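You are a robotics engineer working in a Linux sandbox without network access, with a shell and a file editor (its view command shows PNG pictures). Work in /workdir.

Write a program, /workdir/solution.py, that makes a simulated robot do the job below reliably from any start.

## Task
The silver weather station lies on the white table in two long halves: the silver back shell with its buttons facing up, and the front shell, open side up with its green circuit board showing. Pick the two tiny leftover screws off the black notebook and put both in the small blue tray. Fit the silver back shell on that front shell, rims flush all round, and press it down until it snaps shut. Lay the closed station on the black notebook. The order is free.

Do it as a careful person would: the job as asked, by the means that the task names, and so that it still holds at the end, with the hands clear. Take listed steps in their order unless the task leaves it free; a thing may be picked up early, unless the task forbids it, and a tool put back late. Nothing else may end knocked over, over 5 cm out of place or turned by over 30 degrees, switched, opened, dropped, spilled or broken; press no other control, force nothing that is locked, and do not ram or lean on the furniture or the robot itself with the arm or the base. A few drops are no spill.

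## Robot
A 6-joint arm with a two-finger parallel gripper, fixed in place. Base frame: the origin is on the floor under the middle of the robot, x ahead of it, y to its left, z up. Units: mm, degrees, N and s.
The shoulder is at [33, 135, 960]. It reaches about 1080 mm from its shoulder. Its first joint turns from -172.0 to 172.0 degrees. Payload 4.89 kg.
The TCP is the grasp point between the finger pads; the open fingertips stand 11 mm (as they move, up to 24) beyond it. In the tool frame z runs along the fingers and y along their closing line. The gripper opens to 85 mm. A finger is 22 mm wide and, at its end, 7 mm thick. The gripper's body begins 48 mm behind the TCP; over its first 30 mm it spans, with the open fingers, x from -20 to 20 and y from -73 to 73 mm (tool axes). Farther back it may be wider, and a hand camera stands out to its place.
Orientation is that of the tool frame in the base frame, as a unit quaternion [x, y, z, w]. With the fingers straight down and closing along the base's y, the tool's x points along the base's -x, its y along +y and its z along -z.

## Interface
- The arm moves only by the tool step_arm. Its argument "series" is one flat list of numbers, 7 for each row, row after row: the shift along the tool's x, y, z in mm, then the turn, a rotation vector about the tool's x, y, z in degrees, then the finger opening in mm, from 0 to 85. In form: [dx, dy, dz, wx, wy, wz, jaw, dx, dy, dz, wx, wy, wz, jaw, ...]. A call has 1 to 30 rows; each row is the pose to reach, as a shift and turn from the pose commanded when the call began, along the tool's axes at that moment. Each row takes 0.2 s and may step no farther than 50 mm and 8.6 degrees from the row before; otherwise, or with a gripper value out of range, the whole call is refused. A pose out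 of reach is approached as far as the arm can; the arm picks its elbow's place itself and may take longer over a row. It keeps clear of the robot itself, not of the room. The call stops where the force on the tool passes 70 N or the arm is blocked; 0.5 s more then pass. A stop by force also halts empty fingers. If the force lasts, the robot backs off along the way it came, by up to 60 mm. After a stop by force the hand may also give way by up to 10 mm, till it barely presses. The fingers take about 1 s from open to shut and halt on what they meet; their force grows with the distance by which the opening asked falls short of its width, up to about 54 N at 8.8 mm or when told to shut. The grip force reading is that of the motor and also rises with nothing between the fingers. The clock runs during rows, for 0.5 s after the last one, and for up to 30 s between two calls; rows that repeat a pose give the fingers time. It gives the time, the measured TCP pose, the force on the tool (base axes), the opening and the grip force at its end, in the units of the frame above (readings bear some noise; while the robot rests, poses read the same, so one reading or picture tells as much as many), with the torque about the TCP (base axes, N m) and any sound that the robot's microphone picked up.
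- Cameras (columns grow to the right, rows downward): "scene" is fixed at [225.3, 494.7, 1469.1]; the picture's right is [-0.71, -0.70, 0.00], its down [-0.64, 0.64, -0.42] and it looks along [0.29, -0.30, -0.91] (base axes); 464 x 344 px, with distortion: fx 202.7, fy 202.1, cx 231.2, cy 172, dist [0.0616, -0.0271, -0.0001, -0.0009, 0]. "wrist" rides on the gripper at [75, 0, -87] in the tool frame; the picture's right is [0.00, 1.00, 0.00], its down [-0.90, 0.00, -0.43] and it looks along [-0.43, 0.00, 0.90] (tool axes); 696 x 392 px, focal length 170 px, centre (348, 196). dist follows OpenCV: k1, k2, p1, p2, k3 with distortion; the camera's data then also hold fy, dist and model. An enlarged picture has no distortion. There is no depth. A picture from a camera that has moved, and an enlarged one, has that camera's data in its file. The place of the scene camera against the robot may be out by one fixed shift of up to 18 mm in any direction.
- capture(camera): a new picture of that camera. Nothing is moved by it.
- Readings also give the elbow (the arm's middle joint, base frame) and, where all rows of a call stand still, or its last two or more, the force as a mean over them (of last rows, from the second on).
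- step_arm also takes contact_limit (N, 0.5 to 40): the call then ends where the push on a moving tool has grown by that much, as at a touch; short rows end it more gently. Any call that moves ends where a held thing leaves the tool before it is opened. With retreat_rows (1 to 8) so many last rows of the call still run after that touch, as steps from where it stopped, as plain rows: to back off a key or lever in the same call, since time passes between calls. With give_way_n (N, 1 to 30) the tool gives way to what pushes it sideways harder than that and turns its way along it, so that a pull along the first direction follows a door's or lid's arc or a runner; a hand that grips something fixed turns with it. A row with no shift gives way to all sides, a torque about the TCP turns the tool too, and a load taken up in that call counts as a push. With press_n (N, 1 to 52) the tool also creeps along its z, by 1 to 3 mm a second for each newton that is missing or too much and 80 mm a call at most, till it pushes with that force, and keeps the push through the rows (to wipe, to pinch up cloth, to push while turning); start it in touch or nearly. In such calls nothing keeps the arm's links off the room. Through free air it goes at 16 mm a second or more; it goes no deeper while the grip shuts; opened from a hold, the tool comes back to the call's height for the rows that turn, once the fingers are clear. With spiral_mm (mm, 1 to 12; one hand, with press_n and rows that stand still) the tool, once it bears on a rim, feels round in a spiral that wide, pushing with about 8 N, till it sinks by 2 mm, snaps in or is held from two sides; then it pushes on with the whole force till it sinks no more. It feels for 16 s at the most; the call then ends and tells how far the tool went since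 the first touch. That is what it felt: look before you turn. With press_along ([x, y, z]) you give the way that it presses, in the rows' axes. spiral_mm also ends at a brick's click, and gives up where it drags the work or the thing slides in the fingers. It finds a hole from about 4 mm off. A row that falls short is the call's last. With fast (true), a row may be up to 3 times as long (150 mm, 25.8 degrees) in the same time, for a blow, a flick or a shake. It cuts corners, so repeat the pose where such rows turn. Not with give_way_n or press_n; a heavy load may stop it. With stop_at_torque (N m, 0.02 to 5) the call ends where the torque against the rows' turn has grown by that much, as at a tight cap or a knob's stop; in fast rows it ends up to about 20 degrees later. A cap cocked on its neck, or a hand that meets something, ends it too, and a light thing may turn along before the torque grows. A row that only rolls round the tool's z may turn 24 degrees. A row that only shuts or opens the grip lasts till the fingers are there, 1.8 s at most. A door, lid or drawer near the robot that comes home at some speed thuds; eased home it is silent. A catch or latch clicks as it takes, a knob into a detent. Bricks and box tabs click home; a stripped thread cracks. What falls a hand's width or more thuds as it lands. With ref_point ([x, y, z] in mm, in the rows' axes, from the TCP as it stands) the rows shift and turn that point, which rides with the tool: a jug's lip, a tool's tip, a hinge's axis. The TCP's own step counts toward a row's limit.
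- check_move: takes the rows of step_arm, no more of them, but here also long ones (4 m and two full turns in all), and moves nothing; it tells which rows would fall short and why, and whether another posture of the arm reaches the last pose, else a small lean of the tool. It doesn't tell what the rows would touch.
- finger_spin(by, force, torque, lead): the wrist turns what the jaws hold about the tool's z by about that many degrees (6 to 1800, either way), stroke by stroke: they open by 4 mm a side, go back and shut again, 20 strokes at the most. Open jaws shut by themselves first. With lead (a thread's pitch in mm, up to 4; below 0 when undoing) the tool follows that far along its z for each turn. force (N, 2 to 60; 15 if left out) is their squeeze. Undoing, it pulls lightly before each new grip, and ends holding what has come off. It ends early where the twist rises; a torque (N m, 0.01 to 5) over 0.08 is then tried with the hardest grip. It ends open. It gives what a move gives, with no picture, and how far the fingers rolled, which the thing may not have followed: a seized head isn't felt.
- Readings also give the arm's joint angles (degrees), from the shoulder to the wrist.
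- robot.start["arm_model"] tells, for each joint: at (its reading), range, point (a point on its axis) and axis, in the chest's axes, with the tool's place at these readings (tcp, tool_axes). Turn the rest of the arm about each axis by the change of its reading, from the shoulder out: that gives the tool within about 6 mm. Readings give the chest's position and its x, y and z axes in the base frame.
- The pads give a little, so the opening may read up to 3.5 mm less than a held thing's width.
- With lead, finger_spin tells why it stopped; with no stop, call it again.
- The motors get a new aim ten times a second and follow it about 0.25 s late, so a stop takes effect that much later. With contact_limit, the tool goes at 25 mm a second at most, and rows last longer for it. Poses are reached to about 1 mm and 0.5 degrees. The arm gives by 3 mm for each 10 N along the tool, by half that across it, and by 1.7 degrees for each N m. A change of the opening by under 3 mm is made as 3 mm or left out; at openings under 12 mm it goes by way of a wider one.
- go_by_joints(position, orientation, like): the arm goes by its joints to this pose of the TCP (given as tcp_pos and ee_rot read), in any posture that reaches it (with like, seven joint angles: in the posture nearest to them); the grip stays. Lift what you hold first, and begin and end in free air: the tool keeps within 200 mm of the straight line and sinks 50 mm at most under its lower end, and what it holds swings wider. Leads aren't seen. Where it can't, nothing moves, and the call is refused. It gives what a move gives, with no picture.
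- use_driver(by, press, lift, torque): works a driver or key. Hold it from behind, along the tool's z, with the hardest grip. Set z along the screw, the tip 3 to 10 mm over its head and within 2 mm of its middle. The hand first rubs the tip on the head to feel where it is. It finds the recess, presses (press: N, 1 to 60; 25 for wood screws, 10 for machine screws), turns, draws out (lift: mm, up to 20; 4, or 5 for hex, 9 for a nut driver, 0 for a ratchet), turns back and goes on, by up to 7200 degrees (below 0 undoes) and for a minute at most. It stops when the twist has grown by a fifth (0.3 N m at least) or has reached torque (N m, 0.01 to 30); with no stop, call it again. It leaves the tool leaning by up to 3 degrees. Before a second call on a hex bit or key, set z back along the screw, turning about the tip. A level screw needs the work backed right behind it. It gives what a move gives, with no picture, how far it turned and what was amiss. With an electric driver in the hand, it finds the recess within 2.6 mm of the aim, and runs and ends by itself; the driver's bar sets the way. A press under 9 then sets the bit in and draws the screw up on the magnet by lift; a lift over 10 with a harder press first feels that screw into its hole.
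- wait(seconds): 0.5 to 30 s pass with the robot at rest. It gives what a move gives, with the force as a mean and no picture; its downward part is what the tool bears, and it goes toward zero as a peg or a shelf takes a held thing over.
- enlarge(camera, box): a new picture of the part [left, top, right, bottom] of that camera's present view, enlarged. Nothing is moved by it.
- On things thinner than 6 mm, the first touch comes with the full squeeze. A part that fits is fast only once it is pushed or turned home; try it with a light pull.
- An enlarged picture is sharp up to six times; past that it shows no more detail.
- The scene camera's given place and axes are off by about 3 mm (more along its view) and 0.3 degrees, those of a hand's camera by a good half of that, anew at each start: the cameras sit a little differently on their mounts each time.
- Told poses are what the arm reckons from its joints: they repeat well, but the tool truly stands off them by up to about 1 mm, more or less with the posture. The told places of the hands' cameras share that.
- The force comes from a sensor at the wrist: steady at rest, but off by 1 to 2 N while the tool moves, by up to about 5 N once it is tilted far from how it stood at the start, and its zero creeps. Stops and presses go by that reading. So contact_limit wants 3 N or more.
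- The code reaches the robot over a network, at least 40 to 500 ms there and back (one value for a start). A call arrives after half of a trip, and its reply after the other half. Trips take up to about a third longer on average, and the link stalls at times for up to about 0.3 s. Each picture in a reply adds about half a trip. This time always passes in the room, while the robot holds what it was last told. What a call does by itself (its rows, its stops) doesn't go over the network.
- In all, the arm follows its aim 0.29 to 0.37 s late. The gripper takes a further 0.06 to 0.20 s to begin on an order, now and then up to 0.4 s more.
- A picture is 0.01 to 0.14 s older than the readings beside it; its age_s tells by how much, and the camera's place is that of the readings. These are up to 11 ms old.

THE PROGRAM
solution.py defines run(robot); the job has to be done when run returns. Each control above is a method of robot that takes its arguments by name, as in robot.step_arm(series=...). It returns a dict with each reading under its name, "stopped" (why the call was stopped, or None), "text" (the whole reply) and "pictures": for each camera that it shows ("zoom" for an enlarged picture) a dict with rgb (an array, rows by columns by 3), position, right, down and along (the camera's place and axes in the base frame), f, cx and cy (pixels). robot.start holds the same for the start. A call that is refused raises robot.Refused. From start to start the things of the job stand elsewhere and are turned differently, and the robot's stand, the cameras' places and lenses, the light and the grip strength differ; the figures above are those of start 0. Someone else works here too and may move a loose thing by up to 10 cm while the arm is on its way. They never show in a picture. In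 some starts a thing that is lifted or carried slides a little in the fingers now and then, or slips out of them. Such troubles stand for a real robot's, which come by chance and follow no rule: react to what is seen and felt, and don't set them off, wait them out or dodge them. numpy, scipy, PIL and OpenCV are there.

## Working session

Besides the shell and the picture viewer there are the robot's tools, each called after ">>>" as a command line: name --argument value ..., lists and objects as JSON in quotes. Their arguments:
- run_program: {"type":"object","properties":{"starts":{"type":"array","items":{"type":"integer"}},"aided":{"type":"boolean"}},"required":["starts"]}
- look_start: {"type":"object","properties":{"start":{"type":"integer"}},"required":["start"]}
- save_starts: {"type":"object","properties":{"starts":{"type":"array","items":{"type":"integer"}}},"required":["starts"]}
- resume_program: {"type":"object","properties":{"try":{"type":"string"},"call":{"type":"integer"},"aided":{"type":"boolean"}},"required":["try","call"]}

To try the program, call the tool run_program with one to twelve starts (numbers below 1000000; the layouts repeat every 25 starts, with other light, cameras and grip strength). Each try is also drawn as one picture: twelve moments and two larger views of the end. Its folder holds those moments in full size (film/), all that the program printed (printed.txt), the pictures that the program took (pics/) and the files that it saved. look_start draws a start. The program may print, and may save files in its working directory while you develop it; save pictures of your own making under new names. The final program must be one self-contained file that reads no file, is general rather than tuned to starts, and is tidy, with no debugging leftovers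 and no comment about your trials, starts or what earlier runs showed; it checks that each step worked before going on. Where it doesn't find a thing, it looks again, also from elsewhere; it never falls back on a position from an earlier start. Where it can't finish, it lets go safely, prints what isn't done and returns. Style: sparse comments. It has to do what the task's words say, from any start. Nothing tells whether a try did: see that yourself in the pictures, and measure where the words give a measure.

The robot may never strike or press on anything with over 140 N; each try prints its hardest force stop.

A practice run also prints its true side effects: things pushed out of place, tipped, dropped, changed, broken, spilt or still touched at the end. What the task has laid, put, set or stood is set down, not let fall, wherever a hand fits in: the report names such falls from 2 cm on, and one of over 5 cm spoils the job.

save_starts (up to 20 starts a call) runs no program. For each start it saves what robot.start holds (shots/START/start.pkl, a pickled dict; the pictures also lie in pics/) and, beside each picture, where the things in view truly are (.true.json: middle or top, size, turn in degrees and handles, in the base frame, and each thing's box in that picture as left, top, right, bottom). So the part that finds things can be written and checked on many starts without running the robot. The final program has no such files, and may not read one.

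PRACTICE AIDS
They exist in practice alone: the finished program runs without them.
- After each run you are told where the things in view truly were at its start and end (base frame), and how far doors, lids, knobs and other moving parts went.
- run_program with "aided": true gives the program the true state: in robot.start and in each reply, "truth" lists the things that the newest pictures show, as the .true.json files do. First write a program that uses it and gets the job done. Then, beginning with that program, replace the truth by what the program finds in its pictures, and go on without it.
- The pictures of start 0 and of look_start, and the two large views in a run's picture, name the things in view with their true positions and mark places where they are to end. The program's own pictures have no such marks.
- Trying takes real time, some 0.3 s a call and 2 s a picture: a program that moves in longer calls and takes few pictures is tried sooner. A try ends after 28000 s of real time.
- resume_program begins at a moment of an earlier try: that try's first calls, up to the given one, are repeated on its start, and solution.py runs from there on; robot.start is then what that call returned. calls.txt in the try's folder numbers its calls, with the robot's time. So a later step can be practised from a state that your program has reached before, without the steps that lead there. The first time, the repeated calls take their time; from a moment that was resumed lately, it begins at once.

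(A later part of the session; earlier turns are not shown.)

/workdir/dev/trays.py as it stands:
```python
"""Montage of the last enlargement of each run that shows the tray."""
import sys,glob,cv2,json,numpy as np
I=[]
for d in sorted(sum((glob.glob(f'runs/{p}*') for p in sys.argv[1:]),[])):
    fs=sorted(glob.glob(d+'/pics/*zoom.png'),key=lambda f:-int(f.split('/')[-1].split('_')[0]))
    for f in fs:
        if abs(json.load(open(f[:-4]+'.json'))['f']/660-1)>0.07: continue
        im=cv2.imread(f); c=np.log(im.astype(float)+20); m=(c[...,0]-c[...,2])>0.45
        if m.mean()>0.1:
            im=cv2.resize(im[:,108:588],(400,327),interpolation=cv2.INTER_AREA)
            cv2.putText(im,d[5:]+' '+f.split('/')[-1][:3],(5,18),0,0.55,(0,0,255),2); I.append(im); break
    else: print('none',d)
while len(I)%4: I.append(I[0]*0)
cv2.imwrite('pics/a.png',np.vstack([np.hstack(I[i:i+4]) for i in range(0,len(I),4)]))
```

>>> run_program --starts '[424,420,422,421,415,418,409,400,401,402,403,404]' --aided false

```text
start 424: the program ran to its end; ended at 232 s after 195 calls; force stops 0; side effects: none; picture: runs/046_start424/film.png
truly, at the start (base frame, mm): screw tray middle [610.0, 706.0, 768.0], turned 9.0 degrees; silver weather station middle [601.0, 530.0, 767.0], turned -45.0 degrees; notebook middle [785.0, 318.0, 766.0], turned 45.0 degrees; silver station back shell middle [389.0, 743.0, 770.0], turned -45.0 degrees; silver station battery cover middle [339.0, 793.0, 779.0], turned -45.0 degrees
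truly, at the end (base frame, mm): screw tray middle [610.0, 706.0, 768.0], turned 9.0 degrees; silver weather station middle [786.0, 319.0, 780.0], turned -45.0 degrees; notebook middle [785.0, 318.0, 766.0], turned 45.0 degrees; silver station back shell middle [786.0, 319.0, 794.0], turned -45.0 degrees; silver station unit button middle [822.0, 292.0, 802.0], slid to -0.0 (shut 0.0, open 1.0); silver station hour button middle [813.0, 283.0, 802.0], slid to -0.0 (shut 0.0, open 1.0); silver station channel button middle [830.0, 300.0, 802.0], slid to -0.0 (shut 0.0, open 1.0); silver station alarm button middle [805.0, 275.0, 802.0], slid to -0.0 (shut 0.0, open 1.0); silver station battery cover middle [735.0, 370.0, 804.0], turned -45.0 degrees; stand cord middle [900.0, 536.0, 765.0]; charger second slot spring middle [1001.0, 509.0, 783.0], slid to -0.0 (shut 0.0, open 2.0); charger start button middle [1067.0, 451.0, 788.0], slid to -0.0 (shut 0.0, open 1.0); charger first slot spring middle [1018.0, 530.0, 783.0], slid to -0.0 (shut 0.0, open 2.0); battery charger middle [1050.0, 484.0, 773.0], turned -41.0 degrees; stand adapter plug middle [1225.0, 231.0, 890.0], turned -135.0 degrees; sponge middle [1167.0, 537.0, 776.0]
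truly, parts that move: silver station alarm button slides from 0 (shut) to 1 (open) mm: -0 at the start, -0 to -0 on the way, -0 at the end; silver station hour button slides from 0 (shut) to 1 (open) mm: -0 at the start, -0 to -0 on the way, -0 at the end; silver station unit button slides from 0 (shut) to 1 (open) mm: -0 at the start, -0 to -0 on the way, -0 at the end; silver station talk button slides from 0 (shut) to 1 (open) mm: -0 at the start, -0 to -0 on the way, -0 at the end; tester button slides from 0 (shut) to 1 (open) mm: -0 at the start, -0 to -0 on the way, -0 at the end; silver station channel button slides from 0 (shut) to 1 (open) mm: -0 at the start, -0 to -0 on the way, -0 at the end; sensor channel switch slides from 0 (shut) to 16 (open) mm: 0 at the start, 0 to 0 on the way, 0 at the end; charger start button slides from 0 (shut) to 1 (open) mm: -0 at the start, -0 to -0 on the way, -0 at the end

start 420: the program ran to its end; ended at 283 s after 199 calls; force stops 0; side effects: none; picture: runs/046_start420/film.png
truly, at the start (base frame, mm): screw tray middle [614.0, 732.0, 769.0], turned -147.0 degrees; silver weather station middle [530.0, 530.0, 767.0], turned -45.0 degrees; notebook middle [714.0, 318.0, 766.0], turned 45.0 degrees; silver station back shell middle [318.0, 743.0, 770.0], turned -45.0 degrees
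truly, at the end (base frame, mm): screw tray middle [613.0, 731.0, 769.0], turned -146.0 degrees; silver weather station middle [714.0, 319.0, 780.0], turned -45.0 degrees; notebook middle [714.0, 318.0, 766.0], turned 45.0 degrees; silver station back shell middle [714.0, 319.0, 794.0], turned -45.0 degrees; silver station unit button middle [750.0, 292.0, 802.0], slid to -0.0 (shut 0.0, open 1.0); silver station hour button middle [741.0, 283.0, 802.0], slid to -0.0 (shut 0.0, open 1.0); silver station channel button middle [758.0, 300.0, 802.0], slid to -0.0 (shut 0.0, open 1.0); silver station alarm button middle [733.0, 275.0, 802.0], slid to -0.0 (shut 0.0, open 1.0); silver station battery cover middle [663.0, 369.0, 804.0], turned -45.0 degrees; stand cord middle [830.0, 536.0, 765.0]; charger second slot spring middle [930.0, 509.0, 783.0], slid to -0.0 (shut 0.0, open 2.0); charger start button middle [996.0, 451.0, 788.0], slid to -0.0 (shut 0.0, open 1.0); charger first slot spring middle [948.0, 530.0, 783.0], slid to -0.0 (shut 0.0, open 2.0); battery charger middle [979.0, 484.0, 773.0], turned -41.0 degrees; stand adapter plug middle [1155.0, 231.0, 890.0], turned -135.0 degrees
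truly, parts that move: silver station alarm button slides from 0 (shut) to 1 (open) mm: -0 at the start, -0 to -0 on the way, -0 at the end; silver station hour button slides from 0 (shut) to 1 (open) mm: -0 at the start, -0 to -0 on the way, -0 at the end; silver station talk button slides from 0 (shut) to 1 (open) mm: -0 at the start, -0 to -0 on the way, -0 at the end; tester button slides from 0 (shut) to 1 (open) mm: -0 at the start, -0 to -0 on the way, -0 at the end; battery tester slot spring slides from 0 (shut) to 2 (open) mm: -0 at the start, -0 to -0 on the way, -0 at the end; silver station unit button slides from 0 (shut) to 1 (open) mm: -0 at the start, -0 to -0 on the way, -0 at the end; silver station channel button slides from 0 (shut) to 1 (open) mm: -0 at the start, -0 to -0 on the way, -0 at the end; sensor send button slides from 0 (shut) to 1 (open) mm: -0 at the start, -0 to -0 on the way, -0 at the end

start 422: the program ran to its end; ended at 321 s after 230 calls; force stops 0; side effects: none; picture: runs/046_start422/film.png
truly, at the start (base frame, mm): screw tray middle [636.0, 791.0, 769.0], turned -137.0 degrees; silver weather station middle [565.0, 566.0, 767.0], turned -45.0 degrees; notebook middle [749.0, 354.0, 766.0], turned 45.0 degrees
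truly, at the end (base frame, mm): screw tray middle [635.0, 791.0, 770.0], turned -137.0 degrees; silver weather station middle [763.0, 351.0, 780.0], turned -43.0 degrees; notebook middle [761.0, 350.0, 766.0], turned 47.0 degrees; silver station back shell middle [763.0, 351.0, 794.0], turned -43.0 degrees; silver station unit button middle [800.0, 325.0, 802.0], slid to -0.0 (shut 0.0, open 1.0); silver station hour button middle [792.0, 316.0, 802.0], slid to -0.0 (shut 0.0, open 1.0); silver station channel button middle [808.0, 333.0, 802.0], slid to -0.0 (shut 0.0, open 1.0); silver station alarm button middle [784.0, 307.0, 802.0], slid to -0.0 (shut 0.0, open 1.0); silver station battery cover middle [711.0, 399.0, 804.0], turned -43.0 degrees; stand cord middle [865.0, 572.0, 765.0]; charger second slot spring middle [965.0, 545.0, 783.0], slid to -0.0 (shut 0.0, open 2.0); charger start button middle [1031.0, 487.0, 788.0], slid to -0.0 (shut 0.0, open 1.0); charger first slot spring middle [983.0, 566.0, 783.0], slid to -0.0 (shut 0.0, open 2.0); battery charger middle [1014.0, 520.0, 773.0], turned -41.0 degrees; stand adapter plug middle [1190.0, 267.0, 890.0], turned -135.0 degrees; sponge middle [1131.0, 573.0, 776.0]
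truly, parts that move: silver station alarm button slides from 0 (shut) to 1 (open) mm: -0 at the start, -0 to -0 on the way, -0 at the end; silver station hour button slides from 0 (shut) to 1 (open) mm: -0 at the start, -0 to -0 on the way, -0 at the end; silver station talk button slides from 0 (shut) to 1 (open) mm: -0 at the start, -0 to -0 on the way, -0 at the end; tester button slides from 0 (shut) to 1 (open) mm: -0 at the start, -0 to -0 on the way, -0 at the end; silver station unit button slides from 0 (shut) to 1 (open) mm: -0 at the start, -0 to -0 on the way, -0 at the end; silver station channel button slides from 0 (shut) to 1 (open) mm: -0 at the start, -0 to -0 on the way, -0 at the end; sensor channel switch slides from 0 (shut) to 16 (open) mm: 0 at the start, 0 to 0 on the way, 0 at the end; charger first slot spring slides from 0 (shut) to 2 (open) mm: -0 at the start, -0 to -0 on the way, -0 at the end

start 421: the program ran to its end; ended at 257 s after 190 calls; force stops 0; side effects: none; picture: runs/046_start421/film.png
truly, at the start (base frame, mm): screw tray middle [658.0, 577.0, 768.0], turned 171.0 degrees; silver weather station middle [530.0, 530.0, 767.0], turned -45.0 degrees; notebook middle [714.0, 318.0, 766.0], turned 45.0 degrees
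truly, at the end (base frame, mm): screw tray middle [658.0, 577.0, 768.0], turned 171.0 degrees; silver weather station middle [716.0, 317.0, 780.0], turned -45.0 degrees; notebook middle [714.0, 318.0, 766.0], turned 45.0 degrees; silver station back shell middle [716.0, 317.0, 794.0], turned -45.0 degrees; silver station hour button middle [743.0, 281.0, 802.0], slid to -0.0 (shut 0.0, open 1.0); silver station unit button middle [752.0, 289.0, 802.0], slid to -0.0 (shut 0.0, open 1.0); silver station alarm button middle [735.0, 273.0, 802.0], slid to -0.0 (shut 0.0, open 1.0); silver station channel button middle [760.0, 298.0, 802.0], slid to -0.0 (shut 0.0, open 1.0); silver station battery cover middle [665.0, 368.0, 804.0], turned -45.0 degrees; stand cord middle [829.0, 536.0, 765.0]; charger second slot spring middle [930.0, 509.0, 783.0], slid to -0.0 (shut 0.0, open 2.0); charger start button middle [996.0, 451.0, 788.0], slid to -0.0 (shut 0.0, open 1.0); charger first slot spring middle [948.0, 530.0, 783.0], slid to -0.0 (shut 0.0, open 2.0); battery charger middle [979.0, 484.0, 773.0], turned -41.0 degrees; stand adapter plug middle [1155.0, 231.0, 890.0], turned -135.0 degrees
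truly, parts that move: silver station alarm button slides from 0 (shut) to 1 (open) mm: -0 at the start, -0 to -0 on the way, -0 at the end; silver station hour button slides from 0 (shut) to 1 (open) mm: -0 at the start, -0 to -0 on the way, -0 at the end; silver station talk button slides from 0 (shut) to 1 (open) mm: -0 at the start, -0 to -0 on the way, -0 at the end; tester button slides from 0 (shut) to 1 (open) mm: -0 at the start, -0 to -0 on the way, -0 at the end; silver station unit button slides from 0 (shut) to 1 (open) mm: -0 at the start, -0 to -0 on the way, -0 at the end; silver station channel button slides from 0 (shut) to 1 (open) mm: -0 at the start, -0 to -0 on the way, -0 at the end; battery tester slot spring slides from 0 (shut) to 2 (open) mm: -0 at the start, -0 to -0 on the way, -0 at the end; charger start button slides from 0 (shut) to 1 (open) mm: -0 at the start, -0 to -0 on the way, -0 at the end

start 415: the program ran to its end; ended at 238 s after 199 calls; force stops 0; side effects: none; picture: runs/046_start415/film.png
truly, at the start (base frame, mm): screw tray middle [730.0, 553.0, 768.0], turned -86.0 degrees; silver weather station middle [530.0, 530.0, 767.0], turned -45.0 degrees; notebook middle [714.0, 318.0, 766.0], turned 45.0 degrees
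truly, at the end (base frame, mm): case screw middle [731.0, 541.0, 766.0], turned -70.0 degrees; screw tray middle [730.0, 553.0, 768.0], turned -86.0 degrees; silver weather station middle [719.0, 318.0, 780.0], turned -44.0 degrees; notebook middle [718.0, 318.0, 766.0], turned 46.0 degrees; silver station back shell middle [719.0, 318.0, 794.0], turned -44.0 degrees; silver station hour button middle [748.0, 283.0, 802.0], slid to -0.0 (shut 0.0, open 1.0); silver station unit button middle [756.0, 291.0, 802.0], slid to -0.0 (shut 0.0, open 1.0); silver station alarm button middle [739.0, 274.0, 802.0], slid to -0.0 (shut 0.0, open 1.0); silver station channel button middle [764.0, 300.0, 802.0], slid to -0.0 (shut 0.0, open 1.0); silver station battery cover middle [668.0, 367.0, 804.0], turned -44.0 degrees; stand cord middle [829.0, 536.0, 765.0]; charger second slot spring middle [930.0, 509.0, 783.0], slid to -0.0 (shut 0.0, open 2.0); charger start button middle [996.0, 451.0, 788.0], slid to -0.0 (shut 0.0, open 1.0); charger first slot spring middle [948.0, 530.0, 783.0], slid to -0.0 (shut 0.0, open 2.0); battery charger middle [979.0, 484.0, 773.0], turned -41.0 degrees; stand adapter plug middle [1155.0, 231.0, 890.0], turned -135.0 degrees
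truly, parts that move: silver station alarm button slides from 0 (shut) to 1 (open) mm: -0 at the start, -0 to -0 on the way, -0 at the end; silver station hour button slides from 0 (shut) to 1 (open) mm: -0 at the start, -0 to -0 on the way, -0 at the end; silver station talk button slides from 0 (shut) to 1 (open) mm: -0 at the start, -0 to -0 on the way, -0 at the end; silver station unit button slides from 0 (shut) to 1 (open) mm: -0 at the start, -0 to -0 on the way, -0 at the end; sensor send button slides from 0 (shut) to 1 (open) mm: -0 at the start, -0 to -0 on the way, -0 at the end; silver station channel button slides from 0 (shut) to 1 (open) mm: -0 at the start, -0 to -0 on the way, -0 at the end; charger start button slides from 0 (shut) to 1 (open) mm: -0 at the start, -0 to -0 on the way, -0 at the end; grey station talk button slides from 0 (shut) to 1 (open) mm: -0 at the start, -0 to -0 on the way, -0 at the end

start 418: the program ran to its end; ended at 219 s after 211 calls; force stops 0; side effects: none; picture: runs/046_start418/film.png
truly, at the start (base frame, mm): screw tray middle [913.0, 588.0, 768.0], turned -163.0 degrees; silver weather station middle [601.0, 531.0, 767.0], turned -45.0 degrees; notebook middle [785.0, 319.0, 766.0], turned 45.0 degrees; silver station back shell middle [389.0, 743.0, 770.0], turned -45.0 degrees; silver station battery cover middle [338.0, 793.0, 779.0], turned -45.0 degrees
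truly, at the end (base frame, mm): case screw middle [906.0, 602.0, 766.0], turned 120.0 degrees; screw tray middle [913.0, 588.0, 768.0], turned -163.0 degrees; case screw middle [940.0, 603.0, 766.0], turned -74.0 degrees; silver weather station middle [789.0, 319.0, 780.0], turned -44.0 degrees; notebook middle [788.0, 319.0, 766.0], turned 46.0 degrees; silver station back shell middle [789.0, 319.0, 794.0], turned -44.0 degrees; silver station unit button middle [825.0, 292.0, 802.0], slid to -0.0 (shut 0.0, open 1.0); silver station hour button middle [817.0, 284.0, 802.0], slid to -0.0 (shut 0.0, open 1.0); silver station channel button middle [833.0, 301.0, 802.0], slid to -0.0 (shut 0.0, open 1.0); silver station alarm button middle [808.0, 275.0, 802.0], slid to -0.0 (shut 0.0, open 1.0); silver station battery cover middle [737.0, 369.0, 804.0], turned -44.0 degrees; stand cord middle [900.0, 536.0, 765.0]; charger second slot spring middle [1000.0, 510.0, 783.0], slid to -0.0 (shut 0.0, open 2.0); charger start button middle [1066.0, 452.0, 788.0], slid to -0.0 (shut 0.0, open 1.0); charger first slot spring middle [1018.0, 530.0, 783.0], slid to -0.0 (shut 0.0, open 2.0); battery charger middle [1050.0, 485.0, 773.0], turned -41.0 degrees
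truly, parts that move: silver station alarm button slides from 0 (shut) to 1 (open) mm: -0 at the start, -0 to -0 on the way, -0 at the end; silver station hour button slides from 0 (shut) to 1 (open) mm: -0 at the start, -0 to -0 on the way, -0 at the end; silver station unit button slides from 0 (shut) to 1 (open) mm: -0 at the start, -0 to -0 on the way, -0 at the end; silver station talk button slides from 0 (shut) to 1 (open) mm: -0 at the start, -0 to -0 on the way, -0 at the end; tester button slides from 0 (shut) to 1 (open) mm: -0 at the start, -0 to -0 on the way, -0 at the end; silver station channel button slides from 0 (shut) to 1 (open) mm: -0 at the start, -0 to -0 on the way, -0 at the end; charger start button slides from 0 (shut) to 1 (open) mm: -0 at the start, -0 to -0 on the way, -0 at the end; grey station talk button slides from 0 (shut) to 1 (open) mm: -0 at the start, -0 to -0 on the way, -0 at the end

start 409: the program ran to its end; ended at 261 s after 210 calls; force stops 0; side effects: none; picture: runs/046_start409/film.png
truly, at the start (base frame, mm): screw tray middle [827.0, 656.0, 770.0], turned -70.0 degrees; silver weather station middle [566.0, 566.0, 767.0], turned -45.0 degrees; notebook middle [750.0, 354.0, 766.0], turned 45.0 degrees
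truly, at the end (base frame, mm): case screw middle [865.0, 644.0, 766.0], turned -153.0 degrees; screw tray middle [828.0, 657.0, 770.0], turned -70.0 degrees; silver weather station middle [751.0, 350.0, 780.0], turned -44.0 degrees; notebook middle [753.0, 354.0, 766.0], turned 46.0 degrees; silver station back shell middle [751.0, 350.0, 794.0], turned -44.0 degrees; silver station unit button middle [787.0, 323.0, 802.0], slid to -0.0 (shut 0.0, open 1.0); silver station hour button middle [779.0, 314.0, 802.0], slid to -0.0 (shut 0.0, open 1.0); silver station channel button middle [796.0, 331.0, 802.0], slid to -0.0 (shut 0.0, open 1.0); silver station alarm button middle [771.0, 306.0, 802.0], slid to -0.0 (shut 0.0, open 1.0); silver station battery cover middle [700.0, 400.0, 804.0], turned -44.0 degrees; stand cord middle [865.0, 571.0, 765.0]; charger second slot spring middle [965.0, 545.0, 783.0], slid to -0.0 (shut 0.0, open 2.0); charger start button middle [1031.0, 487.0, 788.0], slid to -0.0 (shut 0.0, open 1.0); charger first slot spring middle [983.0, 565.0, 783.0], slid to -0.0 (shut 0.0, open 2.0); battery charger middle [1015.0, 520.0, 773.0], turned -41.0 degrees; stand adapter plug middle [1190.0, 267.0, 890.0], turned -135.0 degrees
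truly, parts that move: silver station alarm button slides from 0 (shut) to 1 (open) mm: -0 at the start, -0 to -0 on the way, -0 at the end; silver station hour button slides from 0 (shut) to 1 (open) mm: -0 at the start, -0 to -0 on the way, -0 at the end; silver station talk button slides from 0 (shut) to 1 (open) mm: -0 at the start, -0 to -0 on the way, -0 at the end; tester button slides from 0 (shut) to 1 (open) mm: -0 at the start, -0 to -0 on the way, -0 at the end; silver station unit button slides from 0 (shut) to 1 (open) mm: -0 at the start, -0 to -0 on the way, -0 at the end; silver station channel button slides from 0 (shut) to 1 (open) mm: -0 at the start, -0 to -0 on the way, -0 at the end; battery tester slot spring slides from 0 (shut) to 2 (open) mm: -0 at the start, -0 to -0 on the way, -0 at the end; charger start button slides from 0 (shut) to 1 (open) mm: -0 at the start, -0 to -0 on the way, -0 at the end

start 400: the program ran to its end; ended at 286 s after 201 calls; force stops 0; side effects: none; picture: runs/046_start400/film.png
truly, at the start (base frame, mm): screw tray middle [720.0, 652.0, 770.0], turned -144.0 degrees; silver weather station middle [566.0, 495.0, 767.0], turned -45.0 degrees; notebook middle [750.0, 283.0, 766.0], turned 45.0 degrees
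truly, at the end (base frame, mm): screw tray middle [720.0, 651.0, 770.0], turned -145.0 degrees; silver weather station middle [749.0, 285.0, 780.0], turned -45.0 degrees; notebook middle [749.0, 283.0, 766.0], turned 45.0 degrees; silver station back shell middle [749.0, 285.0, 794.0], turned -45.0 degrees; silver station unit button middle [785.0, 257.0, 802.0], slid to -0.0 (shut 0.0, open 1.0); silver station hour button middle [777.0, 249.0, 802.0], slid to -0.0 (shut 0.0, open 1.0); silver station channel button middle [794.0, 266.0, 802.0], slid to -0.0 (shut 0.0, open 1.0); silver station alarm button middle [768.0, 240.0, 802.0], slid to -0.0 (shut 0.0, open 1.0); silver station battery cover middle [699.0, 335.0, 804.0], turned -45.0 degrees; stand cord middle [865.0, 501.0, 765.0]; charger second slot spring middle [965.0, 474.0, 783.0], slid to -0.0 (shut 0.0, open 2.0); charger start button middle [1031.0, 416.0, 788.0], slid to -0.0 (shut 0.0, open 1.0); charger first slot spring middle [983.0, 494.0, 783.0], slid to -0.0 (shut 0.0, open 2.0); battery charger middle [1015.0, 449.0, 773.0], turned -41.0 degrees; stand adapter plug middle [1190.0, 196.0, 890.0], turned -135.0 degrees
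truly, parts that move: silver station alarm button slides from 0 (shut) to 1 (open) mm: -0 at the start, -0 to -0 on the way, -0 at the end; silver station hour button slides from 0 (shut) to 1 (open) mm: -0 at the start, -0 to -0 on the way, -0 at the end; silver station unit button slides from 0 (shut) to 1 (open) mm: -0 at the start, -0 to -0 on the way, -0 at the end; silver station talk button slides from 0 (shut) to 1 (open) mm: -0 at the start, -0 to -0 on the way, -0 at the end; tester button slides from 0 (shut) to 1 (open) mm: -0 at the start, -0 to -0 on the way, -0 at the end; silver station channel button slides from 0 (shut) to 1 (open) mm: -0 at the start, -0 to -0 on the way, -0 at the end; charger second slot spring slides from 0 (shut) to 2 (open) mm: -0 at the start, -0 to -0 on the way, -0 at the end; charger start button slides from 0 (shut) to 1 (open) mm: -0 at the start, -0 to -0 on the way, -0 at the end

start 401: the program ran to its end; ended at 231 s after 194 calls; force stops 0; side effects: none; picture: runs/046_start401/film.png
truly, at the start (base frame, mm): screw tray middle [540.0, 643.0, 768.0], turned 38.0 degrees; silver weather station middle [495.0, 495.0, 767.0], turned -45.0 degrees; notebook middle [679.0, 283.0, 766.0], turned 45.0 degrees
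truly, at the end (base frame, mm): screw tray middle [542.0, 644.0, 768.0], turned 38.0 degrees; silver weather station middle [676.0, 285.0, 780.0], turned -46.0 degrees; notebook middle [679.0, 283.0, 766.0], turned 45.0 degrees; silver station back shell middle [676.0, 285.0, 794.0], turned -45.0 degrees; silver station unit button middle [711.0, 257.0, 802.0], slid to -0.0 (shut 0.0, open 1.0); silver station hour button middle [703.0, 249.0, 802.0], slid to -0.0 (shut 0.0, open 1.0); silver station channel button middle [720.0, 266.0, 802.0], slid to -0.0 (shut 0.0, open 1.0); silver station alarm button middle [694.0, 240.0, 802.0], slid to -0.0 (shut 0.0, open 1.0); silver station battery cover middle [626.0, 336.0, 804.0], turned -45.0 degrees; stand cord middle [794.0, 501.0, 765.0]; charger second slot spring middle [895.0, 474.0, 783.0], slid to -0.0 (shut 0.0, open 2.0); charger start button middle [960.0, 416.0, 788.0], slid to -0.0 (shut 0.0, open 1.0); charger first slot spring middle [912.0, 494.0, 783.0], slid to -0.0 (shut 0.0, open 2.0); battery charger middle [944.0, 449.0, 773.0], turned -41.0 degrees
truly, parts that move: silver station alarm button slides from 0 (shut) to 1 (open) mm: -0 at the start, -0 to -0 on the way, -0 at the end; silver station hour button slides from 0 (shut) to 1 (open) mm: -0 at the start, -0 to -0 on the way, -0 at the end; silver station unit button slides from 0 (shut) to 1 (open) mm: -0 at the start, -0 to -0 on the way, -0 at the end; silver station talk button slides from 0 (shut) to 1 (open) mm: -0 at the start, -0 to -0 on the way, -0 at the end; tester button slides from 0 (shut) to 1 (open) mm: -0 at the start, -0 to -0 on the way, -0 at the end; battery tester slot spring slides from 0 (shut) to 2 (open) mm: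 -0 at the start, -0 to -0 on the way, -0 at the end; silver station channel button slides from 0 (shut) to 1 (open) mm: -0 at the start, -0 to -0 on the way, -0 at the end; sensor send button slides from 0 (shut) to 1 (open) mm: -0 at the start, -0 to -0 on the way, -0 at the end

start 402: the program ran to its end; ended at 322 s after 204 calls; force stops 0; side effects: none; picture: runs/046_start402/film.png
truly, at the start (base frame, mm): screw tray middle [828.0, 404.0, 769.0], turned 48.0 degrees; silver weather station middle [530.0, 531.0, 767.0], turned -45.0 degrees; notebook middle [714.0, 318.0, 766.0], turned 45.0 degrees
truly, at the end (base frame, mm): screw tray middle [826.0, 404.0, 769.0], turned 49.0 degrees; silver weather station middle [714.0, 318.0, 780.0], turned -45.0 degrees; notebook middle [714.0, 318.0, 766.0], turned 45.0 degrees; silver station back shell middle [714.0, 318.0, 794.0], turned -45.0 degrees; silver station unit button middle [750.0, 291.0, 802.0], slid to -0.0 (shut 0.0, open 1.0); silver station hour button middle [741.0, 282.0, 802.0], slid to -0.0 (shut 0.0, open 1.0); silver station channel button middle [758.0, 299.0, 802.0], slid to -0.0 (shut 0.0, open 1.0); silver station alarm button middle [733.0, 274.0, 802.0], slid to -0.0 (shut 0.0, open 1.0); silver station battery cover middle [663.0, 368.0, 804.0], turned -45.0 degrees; stand cord middle [829.0, 536.0, 765.0]; charger second slot spring middle [930.0, 510.0, 783.0], slid to -0.0 (shut 0.0, open 2.0); charger start button middle [996.0, 452.0, 788.0], slid to -0.0 (shut 0.0, open 1.0); charger first slot spring middle [947.0, 530.0, 783.0], slid to -0.0 (shut 0.0, open 2.0); battery charger middle [979.0, 485.0, 773.0], turned -41.0 degrees;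 stand adapter plug middle [1155.0, 232.0, 890.0], turned -135.0 degrees
truly, parts that move: silver station talk button slides from 0 (shut) to 1 (open) mm: -0 at the start, -0 to -0 on the way, -0 at the end; silver station alarm button slides from 0 (shut) to 1 (open) mm: -0 at the start, -0 to -0 on the way, -0 at the end; silver station hour button slides from 0 (shut) to 1 (open) mm: -0 at the start, -0 to -0 on the way, -0 at the end; silver station unit button slides from 0 (shut) to 1 (open) mm: -0 at the start, -0 to -0 on the way, -0 at the end; silver station channel button slides from 0 (shut) to 1 (open) mm: -0 at the start, -0 to -0 on the way, -0 at the end; charger start button slides from 0 (shut) to 1 (open) mm: -0 at the start, -0 to -0 on the way, -0 at the end; clamp lamp button slides from 0 (shut) to 2 (open) mm: -0 at the start, -0 to -0 on the way, -0 at the end; charger second slot spring slides from 0 (shut) to 2 (open) mm: -0 at the start, -0 to -0 on the way, -0 at the end

start 403: the program ran to its end; ended at 285 s after 237 calls; force stops 0; side effects: none; picture: runs/046_start403/film.png
truly, at the start (base frame, mm): screw tray middle [569.0, 701.0, 768.0], turned -22.0 degrees; silver weather station middle [530.0, 530.0, 767.0], turned -45.0 degrees; notebook middle [714.0, 318.0, 766.0], turned 45.0 degrees
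truly, at the end (base frame, mm): screw tray middle [569.0, 701.0, 768.0], turned -22.0 degrees; silver weather station middle [725.0, 312.0, 780.0], turned -44.0 degrees; notebook middle [726.0, 316.0, 766.0], turned 46.0 degrees; silver station back shell middle [725.0, 312.0, 794.0], turned -44.0 degrees; silver station hour button middle [753.0, 276.0, 802.0], slid to -0.0 (shut 0.0, open 1.0); silver station unit button middle [762.0, 285.0, 802.0], slid to -0.0 (shut 0.0, open 1.0); silver station alarm button middle [745.0, 268.0, 802.0], slid to -0.0 (shut 0.0, open 1.0); silver station channel button middle [770.0, 294.0, 802.0], slid to -0.0 (shut 0.0, open 1.0); silver station battery cover middle [674.0, 362.0, 804.0], turned -44.0 degrees; stand cord middle [829.0, 536.0, 765.0]; charger second slot spring middle [930.0, 509.0, 783.0], slid to -0.0 (shut 0.0, open 2.0); charger start button middle [996.0, 451.0, 788.0], slid to -0.0 (shut 0.0, open 1.0); charger first slot spring middle [948.0, 530.0, 783.0], slid to -0.0 (shut 0.0, open 2.0); battery charger middle [979.0, 484.0, 773.0], turned -41.0 degrees; stand adapter plug middle [1155.0, 231.0, 890.0], turned -135.0 degrees; sponge middle [1096.0, 537.0, 776.0]
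truly, parts that move: silver station alarm button slides from 0 (shut) to 1 (open) mm: -0 at the start, -0 to -0 on the way, -0 at the end; silver station hour button slides from 0 (shut) to 1 (open) mm: -0 at the start, -0 to -0 on the way, -0 at the end; silver station talk button slides from 0 (shut) to 1 (open) mm: -0 at the start, -0 to -0 on the way, -0 at the end; tester button slides from 0 (shut) to 1 (open) mm: -0 at the start, -0 to -0 on the way, -0 at the end; silver station unit button slides from 0 (shut) to 1 (open) mm: -0 at the start, -0 to -0 on the way, -0 at the end; silver station channel button slides from 0 (shut) to 1 (open) mm: -0 at the start, -0 to -0 on the way, -0 at the end; battery tester slot spring slides from 0 (shut) to 2 (open) mm: -0 at the start, -0 to -0 on the way, -0 at the end; sensor channel switch slides from 0 (shut) to 16 (open) mm: 0 at the start, 0 to 0 on the way, 0 at the end

start 404: the program ran to its end; ended at 275 s after 196 calls; force stops 0; side effects: none; picture: runs/046_start404/film.png
truly, at the start (base frame, mm): screw tray middle [618.0, 677.0, 768.0], turned -54.0 degrees; silver weather station middle [601.0, 531.0, 767.0], turned -45.0 degrees; notebook middle [785.0, 319.0, 766.0], turned 45.0 degrees
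truly, at the end (base frame, mm): screw tray middle [618.0, 677.0, 768.0], turned -54.0 degrees; silver weather station middle [789.0, 315.0, 780.0], turned -44.0 degrees; notebook middle [791.0, 317.0, 766.0], turned 46.0 degrees; silver station back shell middle [789.0, 315.0, 794.0], turned -44.0 degrees; silver station unit button middle [826.0, 288.0, 802.0], slid to -0.0 (shut 0.0, open 1.0); silver station hour button middle [817.0, 279.0, 802.0], slid to -0.0 (shut 0.0, open 1.0); silver station channel button middle [834.0, 296.0, 802.0], slid to -0.0 (shut 0.0, open 1.0); silver station alarm button middle [809.0, 271.0, 802.0], slid to -0.0 (shut 0.0, open 1.0); silver station battery cover middle [738.0, 364.0, 804.0], turned -44.0 degrees; stand cord middle [900.0, 536.0, 765.0]; charger second slot spring middle [1000.0, 510.0, 783.0], slid to -0.0 (shut 0.0, open 2.0); charger start button middle [1066.0, 452.0, 788.0], slid to -0.0 (shut 0.0, open 1.0); charger first slot spring middle [1018.0, 530.0, 783.0], slid to -0.0 (shut 0.0, open 2.0); battery charger middle [1050.0, 485.0, 773.0], turned -41.0 degrees; sponge middle [1167.0, 538.0, 776.0]
truly, parts that move: silver station alarm button slides from 0 (shut) to 1 (open) mm: -0 at the start, -0 to -0 on the way, -0 at the end; silver station hour button slides from 0 (shut) to 1 (open) mm: -0 at the start, -0 to -0 on the way, -0 at the end; silver station unit button slides from 0 (shut) to 1 (open) mm: -0 at the start, -0 to -0 on the way, -0 at the end; silver station channel button slides from 0 (shut) to 1 (open) mm: -0 at the start, -0 to -0 on the way, -0 at the end; silver station talk button slides from 0 (shut) to 1 (open) mm: -0 at the start, -0 to -0 on the way, -0 at the end; tester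 button slides from 0 (shut) to 1 (open) mm: -0 at the start, -0 to -0 on the way, -0 at the end; sensor channel switch slides from 0 (shut) to 16 (open) mm: 0 at the start, 0 to 0 on the way, 0 at the end; charger second slot spring slides from 0 (shut) to 2 (open) mm: -0 at the start, -0 to -0 on the way, -0 at the end
```

```bash
cd /workdir && for d in runs/046_*; do echo "$d: $(cat $d/printed.txt | tr '\n' '|')  snaps: $(grep -c -i snap $d/calls.txt)"; done; python3 dev/trays.py 046; head -20 runs/046_start409/calls.txt
```

```text
runs/046_start400:   snaps: 0
runs/046_start401:   snaps: 0
runs/046_start402:   snaps: 0
runs/046_start403:   snaps: 0
runs/046_start404:   snaps: 0
runs/046_start409:   snaps: 0
runs/046_start415:   snaps: 0
runs/046_start418:   snaps: 0
runs/046_start420:   snaps: 0
runs/046_start421:   snaps: 0
runs/046_start422:   snaps: 0
runs/046_start424:   snaps: 0
1 2.5 s step_arm
2 2.8 s capture
3 14.9 s step_arm
4 15.1 s capture
5 21.3 s check_move
6 23.5 s step_arm
7 23.7 s capture
8 28.4 s step_arm
9 30.0 s step_arm
10 30.2 s enlarge
11 30.6 s enlarge
12 30.9 s enlarge
13 32.4 s step_arm
14 34.8 s step_arm
15 36.5 s step_arm
16 36.7 s enlarge
17 37.1 s enlarge
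18 37.4 s enlarge
19 39.3 s step_arm
20 41.3 s step_arm
```

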